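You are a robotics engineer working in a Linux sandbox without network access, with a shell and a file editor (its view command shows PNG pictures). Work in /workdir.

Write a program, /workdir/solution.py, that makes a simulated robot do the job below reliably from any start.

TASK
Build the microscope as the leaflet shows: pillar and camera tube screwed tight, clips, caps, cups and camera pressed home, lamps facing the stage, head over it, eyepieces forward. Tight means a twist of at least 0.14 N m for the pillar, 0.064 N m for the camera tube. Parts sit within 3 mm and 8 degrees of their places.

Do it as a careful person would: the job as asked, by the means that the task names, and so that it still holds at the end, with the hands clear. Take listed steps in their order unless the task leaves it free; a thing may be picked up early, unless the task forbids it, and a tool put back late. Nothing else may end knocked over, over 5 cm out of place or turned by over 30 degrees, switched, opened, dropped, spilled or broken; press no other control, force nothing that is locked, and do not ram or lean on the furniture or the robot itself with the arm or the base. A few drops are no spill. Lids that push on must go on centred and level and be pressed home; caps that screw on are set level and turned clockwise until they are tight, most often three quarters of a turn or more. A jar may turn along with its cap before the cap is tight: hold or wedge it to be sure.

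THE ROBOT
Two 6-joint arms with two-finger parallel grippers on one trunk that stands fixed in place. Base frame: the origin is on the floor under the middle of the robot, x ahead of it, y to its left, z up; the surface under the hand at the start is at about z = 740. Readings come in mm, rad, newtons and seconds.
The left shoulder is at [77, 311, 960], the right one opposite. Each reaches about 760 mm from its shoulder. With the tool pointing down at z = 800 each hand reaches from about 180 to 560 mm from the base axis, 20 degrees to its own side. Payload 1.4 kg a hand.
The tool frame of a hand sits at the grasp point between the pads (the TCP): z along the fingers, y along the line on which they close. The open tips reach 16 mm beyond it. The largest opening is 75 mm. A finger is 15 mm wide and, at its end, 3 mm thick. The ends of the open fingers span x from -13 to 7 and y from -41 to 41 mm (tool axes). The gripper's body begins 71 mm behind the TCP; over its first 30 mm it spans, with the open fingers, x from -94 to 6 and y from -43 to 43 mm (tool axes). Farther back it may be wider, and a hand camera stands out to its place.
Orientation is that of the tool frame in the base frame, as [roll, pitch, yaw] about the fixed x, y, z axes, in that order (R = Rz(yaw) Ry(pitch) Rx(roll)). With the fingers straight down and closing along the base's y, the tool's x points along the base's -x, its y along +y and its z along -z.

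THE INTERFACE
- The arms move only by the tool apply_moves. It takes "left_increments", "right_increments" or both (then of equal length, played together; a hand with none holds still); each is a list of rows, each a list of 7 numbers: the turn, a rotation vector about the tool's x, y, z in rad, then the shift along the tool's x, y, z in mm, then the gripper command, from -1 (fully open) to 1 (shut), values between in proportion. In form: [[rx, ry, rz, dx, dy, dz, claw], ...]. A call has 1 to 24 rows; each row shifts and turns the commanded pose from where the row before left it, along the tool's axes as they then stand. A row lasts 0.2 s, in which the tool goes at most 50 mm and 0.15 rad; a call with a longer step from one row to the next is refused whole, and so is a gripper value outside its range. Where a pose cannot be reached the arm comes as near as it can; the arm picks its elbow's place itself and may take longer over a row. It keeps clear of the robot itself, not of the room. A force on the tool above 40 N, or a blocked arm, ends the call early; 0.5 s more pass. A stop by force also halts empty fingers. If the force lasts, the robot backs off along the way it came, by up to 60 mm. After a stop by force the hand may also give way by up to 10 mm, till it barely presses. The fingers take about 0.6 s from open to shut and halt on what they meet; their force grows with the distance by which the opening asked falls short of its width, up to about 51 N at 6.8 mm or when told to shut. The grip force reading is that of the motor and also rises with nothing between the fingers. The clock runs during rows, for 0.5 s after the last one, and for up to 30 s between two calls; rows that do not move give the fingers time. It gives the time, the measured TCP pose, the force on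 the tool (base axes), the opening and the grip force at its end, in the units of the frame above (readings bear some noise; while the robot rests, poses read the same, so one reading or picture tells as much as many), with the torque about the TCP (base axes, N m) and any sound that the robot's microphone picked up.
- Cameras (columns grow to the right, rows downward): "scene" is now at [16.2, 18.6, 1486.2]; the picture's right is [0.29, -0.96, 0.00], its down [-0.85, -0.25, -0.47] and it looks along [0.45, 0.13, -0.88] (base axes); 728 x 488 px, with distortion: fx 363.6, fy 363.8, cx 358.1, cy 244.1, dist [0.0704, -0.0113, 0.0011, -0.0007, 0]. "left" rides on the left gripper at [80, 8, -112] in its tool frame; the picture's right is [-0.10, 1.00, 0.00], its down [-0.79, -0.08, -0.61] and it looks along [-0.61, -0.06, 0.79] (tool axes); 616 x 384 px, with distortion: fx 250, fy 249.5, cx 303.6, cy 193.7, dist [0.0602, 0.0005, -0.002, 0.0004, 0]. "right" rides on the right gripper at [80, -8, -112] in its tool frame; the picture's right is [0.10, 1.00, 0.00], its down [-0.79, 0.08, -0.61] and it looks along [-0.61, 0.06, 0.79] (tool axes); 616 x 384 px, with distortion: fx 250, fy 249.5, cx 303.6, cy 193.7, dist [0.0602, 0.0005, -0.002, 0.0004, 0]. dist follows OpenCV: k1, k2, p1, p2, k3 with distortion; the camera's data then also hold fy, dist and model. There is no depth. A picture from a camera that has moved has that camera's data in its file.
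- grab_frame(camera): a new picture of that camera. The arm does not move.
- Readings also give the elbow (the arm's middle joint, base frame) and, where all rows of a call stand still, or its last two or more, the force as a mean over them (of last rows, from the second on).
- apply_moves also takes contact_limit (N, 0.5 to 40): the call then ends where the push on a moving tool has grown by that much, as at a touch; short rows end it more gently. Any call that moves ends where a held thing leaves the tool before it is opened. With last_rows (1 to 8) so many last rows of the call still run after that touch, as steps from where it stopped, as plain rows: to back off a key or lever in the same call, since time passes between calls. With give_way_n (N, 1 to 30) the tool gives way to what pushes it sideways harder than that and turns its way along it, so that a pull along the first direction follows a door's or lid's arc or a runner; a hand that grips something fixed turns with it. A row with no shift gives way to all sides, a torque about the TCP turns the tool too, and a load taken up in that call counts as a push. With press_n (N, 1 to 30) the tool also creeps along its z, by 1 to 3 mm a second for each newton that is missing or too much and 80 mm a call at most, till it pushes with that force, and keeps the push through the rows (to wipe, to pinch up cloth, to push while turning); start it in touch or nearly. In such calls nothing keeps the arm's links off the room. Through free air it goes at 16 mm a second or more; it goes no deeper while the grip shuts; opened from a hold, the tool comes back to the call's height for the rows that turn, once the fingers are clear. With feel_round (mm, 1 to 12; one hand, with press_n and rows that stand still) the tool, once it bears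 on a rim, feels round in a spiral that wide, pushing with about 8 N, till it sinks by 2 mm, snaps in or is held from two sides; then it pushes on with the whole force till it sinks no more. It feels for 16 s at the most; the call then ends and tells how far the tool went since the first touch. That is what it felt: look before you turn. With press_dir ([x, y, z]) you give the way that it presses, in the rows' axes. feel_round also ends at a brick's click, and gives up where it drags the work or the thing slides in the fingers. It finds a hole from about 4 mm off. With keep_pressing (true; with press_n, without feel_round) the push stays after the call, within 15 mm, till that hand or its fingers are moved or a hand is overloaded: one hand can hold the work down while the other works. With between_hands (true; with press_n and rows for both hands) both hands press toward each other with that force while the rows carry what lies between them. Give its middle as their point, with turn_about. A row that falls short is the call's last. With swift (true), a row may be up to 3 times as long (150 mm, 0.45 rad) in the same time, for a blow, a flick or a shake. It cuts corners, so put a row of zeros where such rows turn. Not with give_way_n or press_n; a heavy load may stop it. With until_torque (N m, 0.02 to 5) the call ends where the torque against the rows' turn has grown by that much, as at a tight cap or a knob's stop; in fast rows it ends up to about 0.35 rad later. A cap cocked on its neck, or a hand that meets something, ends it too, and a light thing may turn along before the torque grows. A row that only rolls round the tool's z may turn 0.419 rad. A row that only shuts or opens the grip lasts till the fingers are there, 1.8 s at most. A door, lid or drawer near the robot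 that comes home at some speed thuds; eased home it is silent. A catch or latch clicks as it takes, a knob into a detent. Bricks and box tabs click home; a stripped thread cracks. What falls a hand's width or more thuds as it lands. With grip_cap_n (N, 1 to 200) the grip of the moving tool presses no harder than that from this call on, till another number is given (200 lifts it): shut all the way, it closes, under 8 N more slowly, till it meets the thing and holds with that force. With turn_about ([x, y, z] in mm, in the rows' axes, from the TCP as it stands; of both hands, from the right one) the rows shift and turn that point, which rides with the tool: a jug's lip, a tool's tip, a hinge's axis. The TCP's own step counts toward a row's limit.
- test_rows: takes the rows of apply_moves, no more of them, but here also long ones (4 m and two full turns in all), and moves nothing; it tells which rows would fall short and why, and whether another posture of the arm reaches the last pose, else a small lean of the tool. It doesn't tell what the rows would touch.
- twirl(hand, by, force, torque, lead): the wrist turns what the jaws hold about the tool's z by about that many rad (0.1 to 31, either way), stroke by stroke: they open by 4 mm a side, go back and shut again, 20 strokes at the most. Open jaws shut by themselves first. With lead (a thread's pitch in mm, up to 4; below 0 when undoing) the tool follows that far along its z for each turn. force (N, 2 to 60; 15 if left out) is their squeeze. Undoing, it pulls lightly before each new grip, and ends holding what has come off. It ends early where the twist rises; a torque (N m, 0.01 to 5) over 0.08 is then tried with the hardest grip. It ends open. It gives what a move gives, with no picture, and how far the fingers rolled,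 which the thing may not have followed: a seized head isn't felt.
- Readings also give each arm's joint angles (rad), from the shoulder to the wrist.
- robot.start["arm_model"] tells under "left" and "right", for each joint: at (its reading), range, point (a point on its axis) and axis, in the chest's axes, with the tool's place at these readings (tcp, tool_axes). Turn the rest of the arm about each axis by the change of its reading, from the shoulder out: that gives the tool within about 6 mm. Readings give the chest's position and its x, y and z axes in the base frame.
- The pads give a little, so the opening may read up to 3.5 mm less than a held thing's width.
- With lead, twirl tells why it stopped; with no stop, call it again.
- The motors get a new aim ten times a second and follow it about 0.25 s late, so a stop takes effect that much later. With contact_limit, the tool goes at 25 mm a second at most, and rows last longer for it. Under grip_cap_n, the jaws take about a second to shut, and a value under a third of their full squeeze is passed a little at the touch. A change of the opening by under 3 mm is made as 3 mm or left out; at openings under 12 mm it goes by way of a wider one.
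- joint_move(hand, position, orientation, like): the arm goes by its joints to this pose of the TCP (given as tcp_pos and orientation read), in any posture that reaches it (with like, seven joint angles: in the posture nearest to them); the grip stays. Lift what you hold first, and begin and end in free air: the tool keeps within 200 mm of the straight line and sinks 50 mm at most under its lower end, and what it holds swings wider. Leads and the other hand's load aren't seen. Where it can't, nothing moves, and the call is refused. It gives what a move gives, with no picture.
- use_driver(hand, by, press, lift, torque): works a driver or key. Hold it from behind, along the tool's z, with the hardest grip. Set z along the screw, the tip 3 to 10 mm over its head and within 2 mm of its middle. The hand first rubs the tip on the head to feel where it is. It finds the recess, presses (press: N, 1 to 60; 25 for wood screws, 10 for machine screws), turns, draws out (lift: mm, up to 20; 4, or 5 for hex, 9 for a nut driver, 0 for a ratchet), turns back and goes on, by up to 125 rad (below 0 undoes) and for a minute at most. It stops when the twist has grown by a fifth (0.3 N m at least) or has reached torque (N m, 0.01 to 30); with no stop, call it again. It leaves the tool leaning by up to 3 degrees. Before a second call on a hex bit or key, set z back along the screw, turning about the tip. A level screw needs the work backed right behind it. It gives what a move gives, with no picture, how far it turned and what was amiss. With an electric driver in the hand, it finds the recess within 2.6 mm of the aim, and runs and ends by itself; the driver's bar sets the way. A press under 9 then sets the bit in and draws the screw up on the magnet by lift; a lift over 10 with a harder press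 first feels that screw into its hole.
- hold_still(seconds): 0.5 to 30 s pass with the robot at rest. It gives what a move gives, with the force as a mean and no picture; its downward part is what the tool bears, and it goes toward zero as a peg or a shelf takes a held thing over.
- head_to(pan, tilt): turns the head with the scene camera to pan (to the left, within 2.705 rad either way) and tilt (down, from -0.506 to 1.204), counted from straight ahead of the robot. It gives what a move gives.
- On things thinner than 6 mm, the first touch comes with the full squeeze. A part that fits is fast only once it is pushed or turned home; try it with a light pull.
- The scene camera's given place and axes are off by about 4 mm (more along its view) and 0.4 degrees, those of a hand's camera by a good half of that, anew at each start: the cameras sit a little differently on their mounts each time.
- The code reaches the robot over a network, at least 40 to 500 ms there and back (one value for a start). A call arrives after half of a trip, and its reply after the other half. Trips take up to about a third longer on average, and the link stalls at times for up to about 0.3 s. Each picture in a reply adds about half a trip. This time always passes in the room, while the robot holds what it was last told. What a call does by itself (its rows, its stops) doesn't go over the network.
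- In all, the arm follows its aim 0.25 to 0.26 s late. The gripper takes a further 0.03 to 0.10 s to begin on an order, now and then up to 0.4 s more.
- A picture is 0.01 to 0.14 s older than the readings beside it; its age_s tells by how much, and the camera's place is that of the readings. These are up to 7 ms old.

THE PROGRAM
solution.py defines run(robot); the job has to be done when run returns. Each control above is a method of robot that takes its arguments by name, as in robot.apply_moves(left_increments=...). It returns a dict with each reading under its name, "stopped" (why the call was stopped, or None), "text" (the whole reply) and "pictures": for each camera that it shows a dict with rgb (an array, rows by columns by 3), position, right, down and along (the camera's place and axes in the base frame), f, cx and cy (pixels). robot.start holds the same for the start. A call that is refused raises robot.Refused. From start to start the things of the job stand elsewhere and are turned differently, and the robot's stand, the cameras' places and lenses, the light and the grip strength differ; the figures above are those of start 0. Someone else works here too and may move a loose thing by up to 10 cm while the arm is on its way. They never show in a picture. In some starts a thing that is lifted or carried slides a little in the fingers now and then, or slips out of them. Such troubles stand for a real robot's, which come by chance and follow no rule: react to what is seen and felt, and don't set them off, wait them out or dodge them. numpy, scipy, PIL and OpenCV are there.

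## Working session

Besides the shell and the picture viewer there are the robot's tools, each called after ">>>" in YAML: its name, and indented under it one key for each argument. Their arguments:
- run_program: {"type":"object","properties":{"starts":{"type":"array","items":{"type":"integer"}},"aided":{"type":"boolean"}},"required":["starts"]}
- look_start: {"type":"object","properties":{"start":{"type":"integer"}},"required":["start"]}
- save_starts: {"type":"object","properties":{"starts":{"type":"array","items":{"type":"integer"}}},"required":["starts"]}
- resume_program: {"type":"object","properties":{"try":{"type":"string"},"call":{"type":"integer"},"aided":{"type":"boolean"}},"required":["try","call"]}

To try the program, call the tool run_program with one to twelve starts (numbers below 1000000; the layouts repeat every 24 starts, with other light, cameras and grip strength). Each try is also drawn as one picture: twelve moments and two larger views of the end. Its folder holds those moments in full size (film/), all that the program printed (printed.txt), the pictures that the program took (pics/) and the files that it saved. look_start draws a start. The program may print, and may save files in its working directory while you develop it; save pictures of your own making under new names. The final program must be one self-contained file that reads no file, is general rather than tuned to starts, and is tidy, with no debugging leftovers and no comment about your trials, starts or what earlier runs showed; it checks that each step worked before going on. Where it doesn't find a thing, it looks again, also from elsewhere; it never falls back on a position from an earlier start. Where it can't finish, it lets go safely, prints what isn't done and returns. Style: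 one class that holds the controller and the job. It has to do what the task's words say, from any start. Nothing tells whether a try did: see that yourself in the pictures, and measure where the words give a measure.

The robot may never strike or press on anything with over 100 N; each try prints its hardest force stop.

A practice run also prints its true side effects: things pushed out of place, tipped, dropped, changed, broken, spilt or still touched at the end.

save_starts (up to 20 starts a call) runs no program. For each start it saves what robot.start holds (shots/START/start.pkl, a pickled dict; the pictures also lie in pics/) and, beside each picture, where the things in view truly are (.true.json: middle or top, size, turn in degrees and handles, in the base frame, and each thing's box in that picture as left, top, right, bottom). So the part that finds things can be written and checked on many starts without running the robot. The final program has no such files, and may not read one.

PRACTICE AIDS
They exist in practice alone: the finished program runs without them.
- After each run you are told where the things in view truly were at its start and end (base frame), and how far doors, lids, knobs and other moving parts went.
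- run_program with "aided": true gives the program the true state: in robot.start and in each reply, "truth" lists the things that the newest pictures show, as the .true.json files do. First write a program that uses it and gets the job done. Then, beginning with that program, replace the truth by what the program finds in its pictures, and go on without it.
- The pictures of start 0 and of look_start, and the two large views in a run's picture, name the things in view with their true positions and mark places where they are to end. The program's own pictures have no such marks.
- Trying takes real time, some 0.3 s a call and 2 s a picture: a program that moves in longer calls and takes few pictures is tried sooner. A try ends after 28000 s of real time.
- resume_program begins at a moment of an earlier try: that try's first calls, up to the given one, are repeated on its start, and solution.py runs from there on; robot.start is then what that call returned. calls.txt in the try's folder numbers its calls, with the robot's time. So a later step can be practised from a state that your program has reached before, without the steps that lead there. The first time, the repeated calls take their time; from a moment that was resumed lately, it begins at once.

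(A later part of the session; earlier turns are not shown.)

```bash
cd /workdir; cat src/g_*.py src/h_*.py
```

```text
# ---------------------------------------------------------------- how the parts are held, and where they go

ROUND = {"filter", "plate", "pillar", "sleeve", "cap", "tube", "eyepiece", "cup"}
SWIVELS = {"clip", "lamp", "arm", "head", "camera"}
STEP = 7.5 * DEG
TIP, PAD = [(2.2, 14), (5, 13.7)], [(2, 11), (0, 5), (-4, 0)]


def around(point, width, cost, depths, count=1, axis=Z):
    """Handles across a round piece, in so many directions; the point may be given by its height on the part's axis."""
    point = np.array(point) if np.ndim(point) else point * Z
    return [(point, rot(2 * math.pi * i / count * axis) @ cross(axis, X), width, cost, depths) for i in range(count)]


def across(point, closing, width, cost, depths=PAD):
    return [(np.array(point), way * closing, width, cost, depths) for way in (1, -1)]


HANDLES = {
    "filter": around(1.5, 40, 0, None),
    "plate": around(2.5, 60, 0, None),
    "clip": around(9.5, 11, 0, TIP, 24) + across((0, -13, 2.7), Z, 1, 1, TIP) + across((0, -28, 2.7), Z, 1, 1.2, TIP),
    "lamp": around(13, 14.6, 0, TIP, 24) + across((0, -26.6, 52.6), rot(32 * DEG * X) @ Z, 17, 1.5, TIP)
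    + across((0, 0, 36), Y, 4.8, 1.5, TIP),
    "pillar": around(70, 22, 0.2, PAD[1:]) + around(100, 22, 0, PAD[1:]) + around(130, 22, 0.1, PAD[1:]),
    "sleeve": around(45, 32, 0, PAD[1:]) + around(58, 32, 0.1, PAD[:2]),
    "arm": around(34, 44.4, 0.2, PAD, 24) + around(22, 44.4, 0.2, PAD[1:], 24) + across((0, -39.4, 28), X, 64, 0.3)
    + [h for a in range(-90, 91, 45) for h in across(rot(a * DEG * Z) @ [0, -30.6, 10] - 105.5 * Y, rot(a * DEG * Z) @ Y, 7.2, 3, PAD[:1])],
    "cap": around(7.5, 26, 0, TIP + PAD[:1]) + around(10, 26, 0.5, TIP),
    "head": [h for y, z, cost in ((-4, 46, 0), (6, 48, 0.1), (18, 48, 0.3), (6, 38, 0.1)) for h in across((0, y, z), X, 56, cost)]
    + around(17, 58.8, 0.3, PAD[:2], 24) + around(-11, 50, 1.5, PAD[:2], 24)
    + [h for x in (-1, 1) for h in across((37 * x, -38.5, 42), Y, 36, 2) + across((37 * x, -40, 43.2), Z, 26.5, 2)
       + around([28 * x, -56.4, 82.7] - 12 * TUBE_AXIS, 30, 2.5, PAD[:2], 12, TUBE_AXIS)],
    "tube": around(17, 30, 0, PAD) + around(25, 30, 0.1, PAD[:2]) + around(9, 30, 0.5, PAD[:1]),
    "camera": around(22, 38, 0, PAD) + around(29, 38, 0.1, TIP + PAD[:2]),
    "eyepiece": around(13, 29, 0, PAD) + around(18, 29, 0.3, TIP),
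    "cup": around(8, 32.9, 0, TIP + PAD[:1]),
}
TOPS = {"clip": (14.5, 0), "cap": (16, 8), "camera": (36, 18), "cup": (13.5, 26)}


class Grips:
    """The ways to pinch one kind of part: the tool's pose in the part's frame, the pinched point, width and cost."""

    known = {}

    def __init__(self, kind):
        found = []
        for point, closing, width, cost, depths in HANDLES[kind]:
            for tilt in np.arange(-24, 24) * STEP:
                down = rot(tilt * closing) @ unit(cross(closing, cross(closing, Z if abs(closing[2]) < 0.99 else X)))
                axes = np.column_stack([cross(closing, down), closing, down])
                for x, z in depths or self.flush(axes, point[2]):
                    found.append((frame(point - axes @ [x, 0, z], axes), point, width, cost + 0.02 * max(z - 5, 0)))
        tools, points, widths, costs = (np.array(column, float) for column in zip(*found))
        inside = spread(tools, BALLS[:, :3] + widths[:, None, None] * BALLS[:, 4:] * Y)
        room = SHAPES[kind].distance(inside.reshape(-1, 3)).reshape(len(tools), -1) - BALLS[:, 3]
        kept = (room > np.where(BALLS[:, 2] > -60, -0.3, 4)).all(1)
        self.tools, self.points, self.widths, self.costs = tools[kept], points[kept], widths[kept], costs[kept]

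    @staticmethod
    def flush(axes, height):
        """The point of the pads that takes a disc so that the fingers end level with its underside."""
        if axes[2, 2] > -0.6:
            return []
        corner = min([(7.5, 0, 16.2), (2.2, 0, 16.2), (-3, 0, 16.2)], key=lambda c: axes[2] @ c + 1e-3 * abs(c[0] - 2))
        return [(corner + (height - 0.8) * axes[2])[::2]]

    @classmethod
    def of(cls, kind):
        if kind not in cls.known:
            cls.known[kind] = cls(kind)
        return cls.known[kind]


def about_z(pose, angles):
    return pose @ frames(np.zeros(3), spin(2, angles))


def twins(kind, pose):
    """The poses that a part may be taken to have when it has this one, as far as they are of use for a grip."""
    if kind not in ROUND:
        return about_z(pose, np.arange(4 if kind == "camera" else 1) * math.pi / 2)
    if abs(pose[2, 2]) > 0.7:
        return about_z(pose, np.arange(24) * 2 * STEP)
    return about_z(pose, math.atan2(pose[2, 1], pose[2, 0]) + np.array([0, math.pi]))


class Seat:
    """Where a part goes on another and how it is made fast.

    It slides in by entry, of which it goes free under a light push; it finds its way in from catch off, may then
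    lean by so many degrees, and is let go at drop above its place."""

    def __init__(self, kind, on, place, entry, free, catch, lean, fit=None, axes=None, drop=0.0):
        self.kind, self.on, self.pose, self.fit = kind, on, frame(place, axes), fit
        self.entry, self.free, self.catch, self.lean, self.drop = entry, free, catch, lean, drop
        self.parent, self.part, self.fast = None, None, False


def leaflet_steps():
    """The seats in the leaflet's order. Each names the kind of part that bears it."""
    lean, aim = spin(0, 30 * DEG), math.atan2(64, 52)
    return [
        [Seat("filter", "base", (0, -30, DECK - 6.5), 6.5, 1.2, 1, 0.3, drop=2.2)],
        [Seat("plate", "base", (0, -30, DECK - 3.5), 3.5, 0.8, 1, 0.3, drop=2.7)],
        [Seat("clip", "base", (x, 10, DECK), 8, 4.5, 1, 1.5, "press") for x in (-22, 22)],
        [Seat("lamp", "base", (way * 64, 22, DECK), 11, 5, 1.2, 3, None, spin(2, -way * aim)) for way in (-1, 1)],
        [Seat("pillar", "base", (0, 75, 30), 10.5, 4, 1.2, 0.3, "screw")],
        [Seat("sleeve", "pillar", (0, 0, 0), 158, 5, 3, 0.5)],
        [Seat("arm", "pillar", (0, 0, 70), 88, 5, 3, 1.2)],
        [Seat("cap", "pillar", (0, 0, 150.8), 7.2, 3, 1.2, 1, "press")],
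        [Seat("head", "arm", (0, -105.5, 17.5), 33, 7, 3.5, 0.7)],
        [Seat("tube", "head", (0, 8, 61), 6.5, 3, 1.2, 0.5, "screw")],
        [Seat("camera", "tube", (0, 0, 33.1), 6.2, 3, 1.2, 1, "press")],
        [Seat("eyepiece", "head", (x, -56.4, 82.7), 19.5, 5, 1.2, 1.5, None, lean) for x in (-28, 28)],
        [Seat("cup", "eyepiece", (0, 0, 23.3), 4.6, 2, 1.2, 2, "press") for _ in range(2)]]


def resting(kind, up, place=(0, 0), yaw=0.0):
    """The pose of a part that is laid on the table with this direction of its own upward, its middle over a place."""
    shape, axes = SHAPES[kind], spin(2, yaw) @ rot(swing(up, Z) if up[2] > -0.999 else math.pi * X)
    for _ in range(4):
        down, (normals, depths) = -axes[2], shape.hull
        with np.errstate(divide="ignore"):
            face = normals[np.where(normals @ down > 0, depths / (normals @ down), np.inf).argmin()]
        axes = rot(swing(axes @ face, -Z)) @ axes
    return frame([*(place - (axes @ shape.middle)[:2]), TABLE - (shape.cloud @ axes[2]).min()], axes)


RESTS = {kind: [Z] for kind in HANDLES}
RESTS.update(clip=[X, -X], lamp=[X, -X], tube=[Z, X], eyepiece=[Z, X], sleeve=[Z], camera=[Z, X], cap=[Z, X])


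# ---------------------------------------------------------------- free room, and the ways through it

FAR = 30.0
OTHER = {"left": "right", "right": "left"}
PARK = np.array([0, -0.7, 1.6, 0.3, 0, 0])
SIGHT = np.linspace([18, 0, -15], [70, 0, -115], 9)
PADDED = RADII + np.concatenate([np.clip((10 - BALLS[:, 2]) * 0.04, 0, 6), np.full(len(RADII) - len(BALLS), 10)])


class Space:
    """What one arm may run into. Postures are true joint angles, and a gap is never counted as more than FAR.

    For plans, the other arm is taken to be parked."""

    def __init__(self, belief, hand, without=(), parked=False):
        self.hand, self.foot, self.mat = hand, belief.foot(hand), belief.mat
        self.bend = belief.bend(hand, belief.read[hand])
        self.solids = [(thing.shape, belief.pose(thing)) for thing in belief.things
                       if thing not in without and thing.holder != hand]
        self.solids += [(BENCH, frame([0, self.mat[0, 1], TABLE])), (TRUNK, np.eye(4))]
        other = OTHER[hand]
        self.other = apply(belief.foot(other), balls(other, PARK if parked else belief.posture(other), belief.width[other]))

    def postures(self, tools):
        return backward(self.hand, inverse(self.foot) @ tools)

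    def tools(self, postures):
        return self.foot @ forward(self.hand, postures)

    def slack(self, postures):
        return slack(postures - self.bend)

    def gap(self, points, radii, solids=None):
        """The least gap between the surroundings and each row of balls."""
        gaps = np.minimum(points[..., 2] - TABLE, (self.mat[1] + 8 - points[..., :2]).min(-1)) - radii
        shape, gaps, points = gaps.shape, gaps.ravel(), points.reshape(-1, 3)
        radii = np.broadcast_to(radii, shape).ravel()
        low, high = points.min(0) - radii.max() - FAR, points.max(0) + radii.max() + FAR
        for solid, pose in self.solids if solids is None else solids:
            middle, reach = apply(pose, solid.middle), np.abs(pose[:3, :3]) @ (solid.high - solid.middle)
            if (middle + reach > low).all() and (middle - reach < high).all():
                near = np.flatnonzero(points[:, 2] - radii < middle[2] + reach[2] + FAR)
                near = near[(np.abs(points[near] - middle) - reach).max(1) < radii[near] + FAR]
                gaps[near] = np.minimum(gaps[near], solid.distance((points[near] - pose[:3, 3]) @ pose[:3, :3]) - radii[near])
        near = np.flatnonzero(SIDE[self.hand] * points[:, 1] - radii < (SIDE[self.hand] * self.other[:, 1] + RADII).max() + FAR)
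        if len(near):
            big = RADII > 12
            apart = cdist(points[near], self.other[big]) - RADII[big] - 15
            gaps[near] = np.minimum(gaps[near], apart.min(1) - radii[near])
        return np.minimum(gaps.reshape(shape), FAR)

    def clearance(self, postures, width, load=None):
        """The gaps that the fingertips leave, and those of the rest of the arm with its load (a shape and its pose)."""
        gaps = self.gap(apply(self.foot, balls(self.hand, postures, width)), PADDED)
        tips = np.flatnonzero(BALLS[:, 2] > -10)
        rest = np.delete(gaps, tips, -1).min(-1)
        if load is not None:
            rest = np.minimum(rest, self.gap(spread(self.tools(postures) @ load[1], load[0].sparse), 2).min(-1))
        return gaps[..., tips].min(-1), rest

    def passable(self, start, end, width, load, margin):
        """Whether the joints may go straight from one posture to another; near the ends the margin shrinks."""
        ends = self.tools(np.linspace(start, end, 6))
        far = np.linalg.norm(np.diff(ends[:, :3, 3], axis=0), axis=1).sum() + 150 * np.abs(end - start)[3:].max()
        share = np.linspace(0, 1, int(far / 20) + 3)
        gaps = np.minimum(*self.clearance(start + share[:, None] * (end - start), width, load))
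        return (gaps >= np.minimum(margin, np.minimum(gaps[0] + 0.1 * far * share, gaps[-1] + 0.1 * far * (1 - share)) - 1)).all()

    def route(self, start, end, width, load=None):
        """Postures that lead from one posture to another, or None."""
        if self.passable(start, end, width, load, 20):
            return [end]
        random, ends = np.random.default_rng(1), self.tools(np.array([start, end]))
        steps = (unit(random.normal(0, 1, (2, 14, 3)) + Z - ends[:, None, :3, 2]) * random.uniform(30, 150, (2, 14, 1)))
        steps[:, :3], steps[:, 3:5] = np.outer([40, 80, 140], [-0.3, 0, 1]), -ends[:, None, :3, 2] * [[40], [90]]
        near = self.postures(frames(ends[:, None, :3, 3] + steps, ends[:, None, :3, :3])).reshape(-1, 6)
        share = random.uniform(0, 1, (300, 1))
        vias = start + share * (end - start)
        vias += random.uniform(0, 0.8, (300, 1)) * (PARK - vias) * [0.3, 1, 1, 1, 0.5, 0] + random.normal(0, 0.2, (300, 6))
        vias = np.vstack([near[self.slack(near) > 0.05], vias[self.slack(vias) > 0.1]])
        nodes = np.vstack([start, end, vias[np.minimum(*self.clearance(vias, width, load)) > 12][:90]])
        lengths = cdist(nodes * [3, 3, 2, 1, 1, 0.5], nodes * [3, 3, 2, 1, 1, 0.5]) + 0.3
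        for margin in (20, 9):
            graph, checked = lengths.copy(), set()
            for _ in range(250):
                cost, before = dijkstra(graph, indices=1, return_predecessors=True)
                if not np.isfinite(cost[0]):
                    break
                path = [0]
                while path[-1] != 1:
                    path.append(before[path[-1]])
                for a, b in zip(path, path[1:]):
                    if (a, b) not in checked and not self.passable(nodes[a], nodes[b], width, load, margin):
                        graph[a, b] = graph[b, a] = np.inf
                        break
                    checked.add((a, b))
                else:
                    return list(nodes[path[1:]])
        return None

    def access(self, grips, tools, out, spare, exact=True, graze=0.3):
        """What it costs to take or leave a part at each row of tool poses, one for each of its grips, when the part
        leaves along out, the fingers open by spare and their tips may graze what lies round it by so much."""
        costs, open_ = np.full(tools.shape[:2], np.inf), tools[..., 2, 2] < 0.2
        tools, which = tools[open_], np.nonzero(open_)[1]
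        stages = np.stack([tools, tools @ frame(-35 * Z), frames(tools[:, :3, 3] + out, tools[:, :3, :3])], 1)
        postures = self.postures(stages)
        room = self.slack(postures).min(1)
        cost = np.where(room > 0.06, grips.costs[which] + 0.12 / np.maximum(room, 0.06), np.inf)
        cost += 3 * np.maximum(1.15 - postures[:, 0, 2], 0)
        good = np.flatnonzero(np.isfinite(cost))
        if len(good):
            low = (spread(tools[good], BALLS[:, :3])[..., 2] - PADDED[:len(BALLS)]).min(1)
            cost[good[low < TABLE - graze]] = np.inf
        for stage in range(3 if exact else 0):
            good = np.flatnonzero(np.isfinite(cost))
            if len(good):
                tips, rest = self.clearance(postures[good, stage], np.minimum(grips.widths[which[good]] + spare, 75))
                squeeze = 1.5 / (np.maximum(rest, 0) + 1.5) + 1 / (np.maximum(tips, 0) + 1.5)
                cost[good] += np.where((tips > -graze) & (rest > 0.5 - graze), squeeze * (1 if stage == 0 else 0.4), np.inf)
        good = np.flatnonzero(np.isfinite(cost) & exact)
        if len(good):
            cost[good] += np.clip(-self.gap(spread(tools[good], SIGHT), 8, self.solids[:-2]).min(1) / 6, 0, 1.5)
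        costs[open_] = cost
        return costs


class Stop:
    """A pose that a part may be taken from or left at, with its twins and what each grip of each hand costs there.

    With skews, the fingers may come at the part turned by so much about the vertical; it swings in as they shut."""

    def __init__(self, kind, poses, out, cost=0.0, seated=False, skews=(0,)):
        self.grips, self.out, self.cost, self.seated, self.exact = Grips.of(kind), out, cost, seated, False
        self.poses, self.skews = np.repeat(poses, len(skews), 0), np.tile(skews, len(poses))
        self.spare = 7 if seated else 14 + 30 * max(skews)

    def tools(self, twins=slice(None)):
        tools, turns = self.poses[twins, None] @ self.grips.tools, spin(2, self.skews[twins])[..., None, :, :]
        points = spread(self.poses[twins], self.grips.points)
        return frames(points - (turns @ points[..., None])[..., 0], turns) @ tools if self.skews.any() else tools

    def rate(self, spaces, exact, graze=0.3):
        costs = np.hstack([space.access(self.grips, self.tools(), self.out, self.spare, exact, graze) for space in spaces])
        costs += 6 * np.abs(self.skews)[:, None]
        self.exact, self.twin, self.costs = exact, costs.argmin(0), costs.min(0) + (0 if exact else 0.9)


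class Leg:
    """One hand takes a part at one stop and leaves it at the next. The tool's pose as it comes (take), once the part
    has lined up (grip) and the pinched point count from the part, whose pose is this one at first and goal at last."""

    def __init__(self, hand, grip, pose, start, twin, end, end_twin):
        grips, own = start.grips, inverse(pose) @ start.poses[twin]
        self.hand, self.start, self.end, self.width = hand, start, end, grips.widths[grip]
        self.take, self.grip = inverse(pose) @ start.tools([twin])[0, grip], own @ grips.tools[grip]
        self.point, self.goal = apply(own, grips.points[grip]), end.poses[end_twin] @ inverse(own)


def free_spots(belief, space, part):
    """Places on the mat with the most room round them, spread over what the arms reach."""
    low, high = belief.mat
    grid = np.mgrid[max(low[0] + 45, 240):600:20, low[1] + 60:high[1] - 60:20].reshape(2, -1).T
    room = np.full(len(grid), 140.0)
    for shape, pose in space.solids[:-2]:
        room = np.minimum(room, cdist(grid, apply(pose, shape.cloud[::3])[:, :2]).min(1))
    room -= np.hypot(*(part.shape.high - part.shape.middle)[:2]) if part.kind not in ("lamp", "clip") else part.shape.radius
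    room = np.minimum(room, np.minimum(high[1] - grid[:, 1], 200) - 70)
    spots = []
    for wish in ((380, 0), (300, 0), (460, 0), (380, 130), (380, -130), (400, 300), (400, -300), (300, 200), (300, -200)):
        merit = np.where(room > 10, np.minimum(room, 70) - 0.3 * np.linalg.norm(grid - wish, axis=1), -np.inf)
        for spot in spots:
            merit[np.linalg.norm(grid - spot, axis=1) < 45] = -np.inf
        if np.isfinite(merit.max()):
            spots.append(grid[merit.argmax()])
    return spots


def table_stops(belief, space, part):
    """The ways to lay a part on free places of the mat."""
    return [Stop(part.kind, twins(part.kind, resting(part.kind, up, spot, yaw)), 25 * Z, 2.0)
            for spot in free_spots(belief, space, part) for up in RESTS[part.kind]
            for yaw in np.arange(1 if part.kind in ROUND and up is Z else 12) * 4 * STEP]


def seat_stops(belief, space, seat):
    """The seat as a stop; a part that swivels there may also be put in turned, at a cost."""
    pose = belief.pose(seat.parent) @ seat.pose @ frame(seat.drop * Z)
    out = pose[:3, 2] * (seat.entry + 12)
    if seat.kind in ROUND:
        return [Stop(seat.kind, about_z(pose, np.arange(24) * 2 * STEP), out, 0, True)]
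    stops = []
    for yaw in np.arange(-11, 13) * 2 * STEP if seat.kind != "camera" else np.arange(-2, 4) * 2 * STEP:
        sweep = about_z(pose, np.linspace(0, yaw, int(abs(yaw) / STEP) + 1))
        others = [solid for solid in space.solids if not np.allclose(solid[1], belief.pose(seat.parent))]
        above = SHAPES[seat.kind].sparse[SHAPES[seat.kind].sparse[:, 2] > 1]
        gaps = space.gap(spread(sweep, above), 0, others).min(1)
        if gaps.min() >= min(gaps[0] - 0.3, 3):
            stops.append(Stop(seat.kind, twins(seat.kind, sweep[-1]), out, 1.5 + abs(yaw) if yaw else 0, True))
    return stops


def plan(belief, part, seat, hands=tuple(SIDE)):
    """The cheapest way of a part to its seat, over the table where need be.

    Gives its cost and its legs: the hand, the grip, the poses to take and to leave the part at, and the stop."""
    kind, count = part.kind, len(Grips.of(part.kind).tools)
    spaces, pose = [Space(belief, hand, [part], True) for hand in hands], belief.pose(part)
    stops, best = [None] + seat_stops(belief, spaces[0], seat), (np.inf, [])
    for stop in stops[1:]:
        stop.rate(spaces, False)
    for by_table, skewed in ((False, False), (True, False), (True, True)):
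        if skewed or not by_table:
            skews = np.arange(-4, 5) * 10 * DEG if skewed and not (kind in ROUND and abs(pose[2, 2]) > 0.7) else (0,)
            stops[0] = Stop(kind, twins(kind, pose), Z * (45 if kind == "head" else 25), skews=skews)
            stops[0].rate([Space(belief, hand, (), True) for hand in hands] if skewed else spaces, True, 1.2)
        else:
            for stop in table_stops(belief, spaces[0], part):
                stop.rate(spaces, False)
                stops.append(stop)
        while True:
            costs, fees = np.array([stop.costs for stop in stops]), np.array([stop.cost for stop in stops])
            seated = np.array([stop.seated for stop in stops])
            total, trails = np.where(np.arange(len(stops)) == 0, 0, np.inf), [[] for _ in stops]
            for _ in range(4 if by_table else 1):
                holding = np.where(seated, np.inf, total)[:, None] + costs
                reached = holding.min(0) + costs + fees[:, None]
                trails = [trails[holding[:, grip].argmin()] + [(holding[:, grip].argmin(), grip, i)]
                          if reached[i, grip] < total[i] else trails[i] for i, grip in enumerate(reached.argmin(1))]
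                total = np.minimum(total, reached.min(1))
            end = np.where(seated, total, np.inf).argmin()
            unsure = [stops[i] for _, _, i in trails[end] if not stops[i].exact]
            if not unsure:
                break
            unsure[-1].rate(spaces, True)
        if seated[end] and np.isfinite(total[end]):
            best = total[end], [Leg(hands[grip // count], grip % count, stops[a].poses[0] if a else pose, stops[a], stops[a].twin[grip],
                                    stops[b], stops[b].twin[grip]) for a, grip, b in trails[end]]
        if best[0] < (12 if by_table else 6):
            break
    return best


def best_goal(belief, part, stops):
    """The cost, the stop and the pose at which a held part is best left, with the grip as it truly is."""
    space, tool = Space(belief, part.holder), inverse(part.pose)
    grip = SimpleNamespace(costs=np.zeros(1), widths=np.array([belief.width[part.holder] + 1]))
    best = (np.inf, None, None)
    for stop in stops:
        poses = stop.poses
        if part.kind in ROUND and abs(poses[0, 2, 2]) < 0.7:
            poses = about_z(poses[0], np.arange(48) * STEP)
            poses = poses[np.abs((poses @ tool)[:, 2, 1]) < 0.3]
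        if len(poses):
            costs = space.access(grip, (poses @ tool)[:, None], stop.out, stop.spare, graze=1.2)[:, 0] + stop.cost
            if costs.min() < best[0]:
                best = costs.min(), stop, poses[costs.argmin()]
    return best


def best_stroke(belief, part, yaw, hands=tuple(SIDE)):
    """The grip that turns a seated part best about its axis by this angle, or by as much of it as one stroke can.

    Gives a leg from the part's present pose to that at the stroke's end, and the stroke's angle; or None."""
    pose, grips, count = belief.pose(part), Grips.of(part.kind), max(math.ceil(abs(yaw) / STEP - 1e-6), 1)
    if part.kind in ROUND:
        starts = about_z(pose, np.arange(48) * math.copysign(STEP, yaw))
        poses, rows = starts, (np.arange(48)[:, None] + np.arange(count + 1)) % 48
    else:
        starts = twins(part.kind, pose)
        poses = np.concatenate([about_z(start, np.linspace(0, yaw, count + 1)) for start in starts])
        rows = np.arange(len(poses)).reshape(len(starts), -1)
    stop, best = Stop(part.kind, starts, np.zeros(3), 0, True), (np.inf,)
    lean = 1 + grips.tools[:, 2, 2]
    for hand in hands:
        costs = Space(belief, hand, [part], True).access(grips, poses[:, None] @ grips.tools, np.zeros(3), stop.spare + 3)
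        costs = np.maximum.accumulate(costs[rows], 1)[:, 1:] + 2 * lean
        costs += 2.5 * count / np.arange(1, count + 1)[:, None]
        best = min(best, (costs.min(), hand, *np.unravel_index(costs.argmin(), costs.shape)))
    if len(best) == 1 or not np.isfinite(best[0]):
        return None
    _, hand, twin, length, grip = best
    return Leg(hand, grip, pose, stop, twin, stop, twin), yaw * (length + 1) / count



def best_stamp(belief, part, hands=tuple(SIDE)):
    """The hand and the tool's pose, in a seated part's frame, that bring both fingertips to bear on its top; or None."""
    height, width = TOPS[part.kind]
    tilts = np.repeat(np.arange(-8, 6) * STEP, 24)
    axes = spin(2, np.tile(np.arange(24) * 2 * STEP, 14)) @ spin(1, math.pi + tilts)
    corners = np.column_stack([np.clip(2.2 - 40 * tilts, -3, 7.5), 0 * tilts, 16.2 + 0 * tilts])
    tools = frames(height * Z - (axes @ corners[..., None])[..., 0], axes)
    stamps = SimpleNamespace(widths=np.full(len(tools), width), costs=2 * tilts ** 2)
    pose = belief.pose(part)
    costs = np.array([Space(belief, hand, [part], True).access(stamps, (pose @ tools)[None], 12 * pose[:3, 2], 0)[0] for hand in hands])
    which, best = np.unravel_index(costs.argmin(), costs.shape)
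    return (hands[which], tools[best]) if np.isfinite(costs.min()) else None
```

```bash
cd /workdir; cat src/k_*.py src/l_*.py
```

```text
# ---------------------------------------------------------------- the controller and the job

STIFFNESS = np.array([80, 78, 80, 20, 10, 10.0])
FRICTION = np.array([4.3, 4.3, 4.3, 5.5, 6, 6.5]) * 1e-3
PECKS = [np.zeros(2)] + [r * np.array([math.cos(a), math.sin(a)]) for r, count in ((1.4, 6), (2.7, 11))
                         for a in np.arange(count) * 2 * math.pi / count * (1 + 4 * (count == 11))]
SQUEEZE = {"filter": 12, "plate": 15, "cap": 35, "cup": 15, "eyepiece": 30, "sleeve": 25, "tube": 30}
SCREWS = {"pillar": SimpleNamespace(squeeze=35, press=2, twist=0.21, turns=4, lead=1.5),
          "tube": SimpleNamespace(squeeze=16, press=6, twist=0.15, turns=3, lead=1.0)}
ASKEW = {"clip": 4 * DEG, "lamp": 4 * DEG, "arm": 1.3 * DEG, "head": 3 * DEG, "camera": 5 * DEG}


class Trouble(Exception):
    """A step has not worked."""


class Builder:
    """Builds the microscope."""

    def __init__(self, robot):
        self.robot, self.belief = robot, Belief()
        self.aim = {hand: tool_pose(robot.start, hand) for hand in SIDE}
        self.claw = {hand: -1.0 for hand in SIDE}
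        self.drift = {hand: 20 for hand in SIDE}
        self.steps, self.heard = leaflet_steps(), []
        self.take(robot.start)

    # ------------------------------------------------------------ moving the arms

    def take(self, reply):
        self.reply = reply
        self.heard += [line for line in reply["text"].splitlines() if line.startswith("heard")]
        for hand in SIDE:
            self.belief.take_reading(hand, joint_angles(reply, hand), reply[hand + "_width"])

    def play(self, hand, aims, **options):
        """Commands one posture after another, counted as the joints read."""
        rows, last = [], self.aim[hand]
        for aim in forward(hand, aims):
            step = difference(aim, last)
            count = int(max(np.linalg.norm(step[:3]) / 48, np.linalg.norm(step[3:]) / 0.14)) + 1
            rows += [nudged(last, step * (i + 1) / count) for i in range(count)]
            last = aim
        for first in range(0, len(rows), 24):
            poses = [self.aim[hand]] + rows[first:first + 24]
            steps = [inverse(a) @ b for a, b in zip(poses, poses[1:])]
            increments = [[*rotvec(step).tolist(), *step[:3, 3].tolist(), self.claw[hand]] for step in steps]
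            self.take(self.robot.apply_moves(**{hand + "_increments": increments}, **options))
            self.aim[hand], self.drift[hand] = poses[-1], self.drift[hand] + 1
            if self.reply["stopped"] or "commanded pose" in self.reply["text"]:
                self.aim[hand], self.belief.push[hand] = tool_pose(self.reply, hand), np.zeros(6)
                self.drift[hand] += 20
                raise Trouble(f"the {hand} arm stopped: {self.reply['stopped'] or 'out of reach'}")

    def lead(self, hand, read):
        """By how much the command has to lead an arm's joints for its load."""
        return (burden(hand, read) - burden(hand, read, self.belief.load(hand))) / STIFFNESS

    def friction(self, hand, read):
        """By how much friction holds an arm's joints back from their command."""
        return FRICTION + 0.08 * np.abs(self.belief.torques(hand, read)) / STIFFNESS

    def follow(self, hand, path, speed=36):
        """Eases the joints through these readings, with the command ahead by what friction will hold back."""
        start, friction = self.belief.read[hand], self.friction(hand, path[-1])
        path = np.vstack([start, path])
        path = np.vstack([start] + [np.linspace(a, b, 2 + int(np.abs(b - a).max() / 0.1))[1:] for a, b in zip(path, path[1:])])
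        tools = forward(hand, path)
        steps = np.array([difference(b, a) for a, b in zip(tools, tools[1:])])
        far = np.maximum(np.linalg.norm(steps[:, :3], axis=1), 330 * np.linalg.norm(steps[:, 3:], axis=1)) + 1e-6
        rows = far.sum() / speed
        count = math.ceil(min(rows + 5, 4 + 6 * rows))
        tick = np.arange(count) + 1.0
        pace = np.minimum(1, np.minimum(tick / 3, ((count + 1 - tick) / 5) ** 1.6))
        marks, along = np.cumsum(pace) / pace.sum() * far.sum(), np.append(0, np.cumsum(far))
        wanted = np.column_stack([np.interp(marks, along, joint) for joint in path.T])
        lead, end_lead = self.lead(hand, start), self.lead(hand, path[-1])
        lag = backward(hand, self.aim[hand]) - start - lead - self.belief.push[hand] / STIFFNESS
        way, aims = np.clip(lag / friction, -1, 1), []
        for i, (before, row) in enumerate(zip(np.vstack([start, wanted]), wanted)):
            coming = wanted[min(i + 2, count - 1)] - before
            way = np.where(np.abs(coming) > 0.0015, np.clip(way + np.sign(coming), -1, 1), way)
            aims.append(row + lead + (end_lead - lead) * marks[i] / marks[-1] + friction * way)
        self.belief.push[hand] = np.zeros(6)
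        self.play(hand, np.array(aims))

    def reading(self, hand, tool):
        """What an arm's joints read when its tool truly has this pose."""
        joints = backward(hand, inverse(self.belief.foot(hand)) @ tool)
        return joints - self.belief.bend(hand, joints - self.belief.bend(hand, joints))

    def load(self, hand):
        part = self.belief.held(hand)
        return part and (part.shape, part.pose)

    def anchor(self, hand):
        """Commands the present pose outright now and then, since a long chain of increments drifts."""
        belief, aim = self.belief, self.aim[hand]
        if self.drift[hand] > 12 and min(Space(belief, hand).clearance(belief.posture(hand), belief.width[hand], self.load(hand))) > 8:
            with contextlib.suppress(self.robot.Refused):
                self.take(self.robot.joint_move(hand=hand, position=aim[:3, 3].tolist(), like=list(self.reply[hand + "_joint angles"]),
                                                orientation=Rotation.from_matrix(aim[:3, :3]).as_euler("xyz").tolist()))
                self.drift[hand] = 0

    def travel(self, hand, posture):
        """Goes to a posture by a way that is free."""
        belief = self.belief
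        route = Space(belief, hand).route(belief.posture(hand), posture, belief.width[hand], self.load(hand))
        if route is None:
            raise Trouble(f"the {hand} arm finds no free way")
        self.anchor(hand)
        self.follow(hand, [joints - belief.bend(hand, joints) for joints in route], 36 if belief.held(hand) is None else 28)
        self.anchor(hand)

    def go(self, hand, tool):
        self.travel(hand, Space(self.belief, hand).postures(tool))

    def slide(self, hand, tool, speed=8):
        """Takes the tool to a pose along a straight line."""
        start = self.belief.pose(hand)
        step = difference(tool, start)
        shares = np.linspace(0, 1, 2 + int(np.linalg.norm(step[:3]) / 15))[1:]
        path = np.array([self.reading(hand, nudged(start, share * step)) for share in shares])
        if slack(path).min() < -0.02:
            raise Trouble(f"the {hand} arm cannot reach")
        self.follow(hand, path, speed)

    def withdraw(self, hand, *steps):
        """Shifts the tool by the first of these steps, or of their halves, that the arm reaches and that leaves most room."""
        belief, space = self.belief, Space(self.belief, hand)
        tools = np.array([[shifted(belief.pose(hand), share * scale * step) for share in (0.25, 0.5, 1)]
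                          for scale in (1, 0.5) for step in steps])
        postures = space.postures(tools)
        room = np.minimum(*space.clearance(postures, belief.width[hand], self.load(hand)))
        merit = np.minimum(room.min(1), 0) + 0.05 * np.minimum(room[:, -1], 10) - 0.4 * np.arange(len(tools))
        self.slide(hand, tools[(merit - 100 * (space.slack(postures).min(1) < 0)).argmax(), -1], 12)

    def settle(self, hand, tool, point=None, loose=None, tolerance=0.8):
        """Brings a point that rides with the tool to where it is at this pose, less exactly along the loose direction.

        The last millimetres are left to the wrist, and to the joints that friction lets go on the way they went."""
        point = tool[:3, 3] if point is None else point
        weigh, strain = np.eye(6) * [1, 1, 1, 55, 55, 55], 0
        if loose is not None:
            weigh[:3, :3] -= 0.8 * np.outer(loose, loose)
        for _ in range(9 if loose is None else 14):
            read, friction = self.belief.read[hand], self.friction(hand, self.belief.read[hand])
            moves = weigh @ both(self.belief.foot(hand)) @ lever(point - tool[:3, 3]) @ jacobian(hand, self.belief.posture(hand))
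            miss = weigh @ lever(point - tool[:3, 3]) @ difference(tool, self.belief.pose(hand))
            if np.linalg.norm(miss[:3]) < tolerance and np.linalg.norm(miss[3:]) < 1.1 * tolerance:
                break
            aim = backward(hand, self.aim[hand])
            strain = strain + miss[:3]
            if np.linalg.norm(strain) > 24:
                break
            way = np.clip((aim - read - self.lead(hand, read)) / friction, -1, 1)
            jump = np.linalg.norm(moves, axis=0) * friction * 0.2
            choices = []
            for free in (np.array([*arm, 1, 1, 1], bool) for arm in np.ndindex(2, 2, 2)):
                turn = np.zeros(6)
                turn[free] = np.linalg.lstsq(moves[:, free], miss, rcond=None)[0]
                risk = (jump * free * np.where(turn * way > 0, 0.7, 1.5))
                choices.append((np.sum((moves @ turn - miss) ** 2) + risk @ risk, turn))
            turn = min(choices, key=lambda choice: choice[0])[1]
            turn *= np.abs(turn) * np.linalg.norm(moves, axis=0) > 0.25
            back = friction * (np.sign(turn) * np.maximum(0.6 - way * np.sign(turn), 0) - 0.8 * way * (turn == 0))
            self.play(hand, aim + np.outer([0.6, 1, 1, 1], back) + np.outer([0.1, 0.45, 0.75, 0.9], turn))
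        return (lever(point - tool[:3, 3]) @ difference(tool, self.belief.pose(hand)))

    def fall(self, hand, point):
        """The step of a point that rides with the tool when the shoulder alone lowers it by a radian."""
        return self.belief.foot(hand)[:3, :3] @ jacobian(hand, self.belief.posture(hand), apply(inverse(self.belief.foot(hand)), point))[:3, 1]

    def dip(self, hand, point, axis, depth):
        """Moves a point that rides with the tool against an axis by the shoulder alone, which makes for a sure path.

        Friction holds the other joints. If the point meets something, it bears on it with a few newtons."""
        read, aim = self.belief.read[hand], backward(hand, self.aim[hand])
        inside, rest, way = apply(inverse(self.belief.pose(hand)), point), read + self.lead(hand, read), np.sign(depth)
        end = rest[1] + way * self.friction(hand, read)[1] - depth / (self.fall(hand, point) @ axis)
        aims = np.tile((aim + rest) / 2, (4, 1))
        for extra in (0, 0.005, 0.010, 0.016):
            aims[:, 1] = np.linspace(backward(hand, self.aim[hand])[1], end + way * extra, 5)[1:]
            self.play(hand, aims)
            if way * ((point - apply(self.belief.pose(hand), inside)) @ axis - depth) > -0.6:
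                break

    def bear(self, hand, path, point, forces, **options):
        """Runs through tool poses while a point that rides with the tool pushes with these forces, one for each."""
        belief = self.belief
        inside, aims, last, way = apply(inverse(belief.pose(hand)), point), [], belief.read[hand], np.zeros(6)
        belief.push[hand] = np.zeros(6)
        for tool, force in zip(path, np.broadcast_to(forces, (len(path), 3))):
            read = self.reading(hand, tool)
            push = jacobian(hand, read, apply(forward(hand, read), inside))[:3].T @ force * 1e-3
            way = np.where(np.abs(read - last) > 0.002, np.sign(read - last), way) * bool(aims)
            way[1] = way[1] or 0.8 * np.clip(push[1] / 0.5, -1, 1)
            give = 1 / STIFFNESS + belief.errors[belief.span(hand, FLEX)]
            aims.append(read + self.lead(hand, read) + push * give + way * self.friction(hand, read))
            last = read
        belief.push[hand] = push
        self.play(hand, np.array(aims), **options)

    def stir(self, hand, tool, point, axis, force, reach, done=lambda: False):
        """Pushes a point against an axis and drives it round in growing circles, till done or till they reach so far."""
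        inside, across = apply(inverse(self.belief.pose(hand)), point), unit(cross(axis, [1, 0.3, 0]))
        circle = np.array([rot(a * axis) @ across for a in np.arange(1, 11) * math.pi / 5])
        side, middle = 0.3 * force, point
        while side < 1.6 * force + 2 and not done():
            now = apply(self.belief.pose(hand), inside)
            there = shifted(tool, (now - apply(tool, inside)) @ axis * axis)
            self.bear(hand, [there] * 10, now, side * circle - force * axis)
            gone = np.linalg.norm(cross(apply(self.belief.pose(hand), inside) - middle, axis))
            self.note("stir", side, apply(self.belief.pose(hand), inside) - middle, np.array(self.reply[hand + "_wrist_force"]))
            if gone > reach:
                break
            side += 0.5 if gone < 0.4 else 0.25

    def twist(self, hand, pose):
        """The torque in N m that a tool gives about the z axis of a pose."""
        arm = (self.belief.pose(hand)[:3, 3] - pose[:3, 3]) * 1e-3
        return -(self.reply[hand + "_wrist_torque"] + cross(arm, self.reply[hand + "_wrist_force"])) @ pose[:3, 2]

    def open(self, hand, width):
        self.claw[hand] = 1 - 2 * min(width, 75) / 75
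        if abs(self.belief.width[hand] - min(width, 75)) > 1.5:
            self.play(hand, np.tile(backward(hand, self.aim[hand]), (3, 1)))

    def shut(self, hand, force):
        self.claw[hand] = 1.0
        self.play(hand, np.tile(backward(hand, self.aim[hand]), (3, 1)), grip_cap_n=force)
        return self.belief.width[hand]

    def park(self, hand):
        if np.abs(self.belief.read[hand] - PARK).max() > 0.2:
            self.travel(hand, PARK)

    # ------------------------------------------------------------ looking

    def look(self, name, *first, slides=True):
        """Takes a picture and fits all that it shows, these things first. Gives each thing's share of found edges."""
        belief = self.belief
        self.picture = picture = Picture(self.robot.grab_frame(camera=name)["pictures"][name])
        for finger in (0, 1) if name in SIDE and not belief.held(name) else ():
            belief.observe(name, picture, finger)
        order = sorted(belief.things, key=lambda thing: (thing.kind != "base", "tray" in thing.kind, -thing.shape.radius))
        order = [thing for thing in order if thing.kind != "leaflet" and thing not in first]
        for part in first:
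            if part.holder in SIDE and slides:
                self.check_grip(name, picture, part)
        return {thing: belief.observe(name, picture, thing) for thing in [*first, *order]}

    def check_grip(self, name, picture, part):
        """Follows a held part if the picture shows that it has slid or turned between the pads."""
        belief = self.belief
        belief.loosen(part, belief.in_grip(part, (0.2, 0.05, 0.2), 0.25))
        still = belief.observe(name, picture, part, extra=np.zeros((6, 6)))
        for scale in (1, 3) if still else ():
            wide = belief.in_grip(part, (2 * scale, 0.2, 2 * scale), (0.5, 4 * scale + 4 * (part.shape.radius < 45), 0.5))
            share, step = belief.observe(name, picture, part, extra=wide) or (0, None)
            if share > max(still[0] + 0.05 + 0.025 * scale, 0.45):
                self.note("SLID", still[0], share, step)
                belief.loosen(part, wide / scale, step)
                break


    def vantage(self, hand, targets, distance, rises=(35, 90), avoid=()):
        """Brings a hand's camera to where it sees some points from about this far, across the lines of sight to avoid.

        Gives its line of sight, or None if there is no such place."""
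        belief, count, targets = self.belief, 6000, np.reshape(targets, (-1, 3))
        space, random = Space(belief, hand), np.random.default_rng(len(avoid))
        far, rise = distance * random.uniform(0.8, 1.9, count), random.uniform(*rises, count) * DEG
        sight = spin(2, random.uniform(-math.pi, math.pi, count)) @ spin(1, math.pi / 2 + rise)
        axes = sight @ spin(2, random.uniform(-math.pi, math.pi, count)) @ spin(1, random.uniform(5, 25, count) * DEG)
        eyes = targets.mean(0) - far[:, None] * sight[..., 2]
        postures = space.postures(frames(eyes - axes @ [80, 0, -112], axes))
        merit = -np.abs(np.log(far / distance)) * 3 - 0.15 * np.linalg.norm(postures - belief.posture(hand), axis=1)
        if len(avoid):
            merit -= 2.5 * ((sight[..., 2] @ np.transpose(avoid)) ** 2).max(1)
        order = np.argsort(-merit)
        order = order[space.slack(postures[order]) > 0.12]
        if len(order):
            order = order[np.minimum(*space.clearance(postures[order], belief.width[hand], self.load(hand))) > 22]
        scene = [solid for solid in belief.scene(OTHER[hand]) if solid[0].distance(apply(inverse(solid[1]), targets)).min() > 3]
        for i in order[:60]:
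            merit[i] -= 4 * np.mean(cast(scene, frame(eyes[i]), unit(targets - eyes[i]))[0] < np.linalg.norm(targets - eyes[i], axis=1) - 8)
        for i in sorted(order[:60], key=lambda i: -merit[i])[:5]:
            if space.route(belief.posture(hand), postures[i], belief.width[hand], self.load(hand)):
                self.travel(hand, postures[i])
                return sight[i, :, 2]
        return None
```

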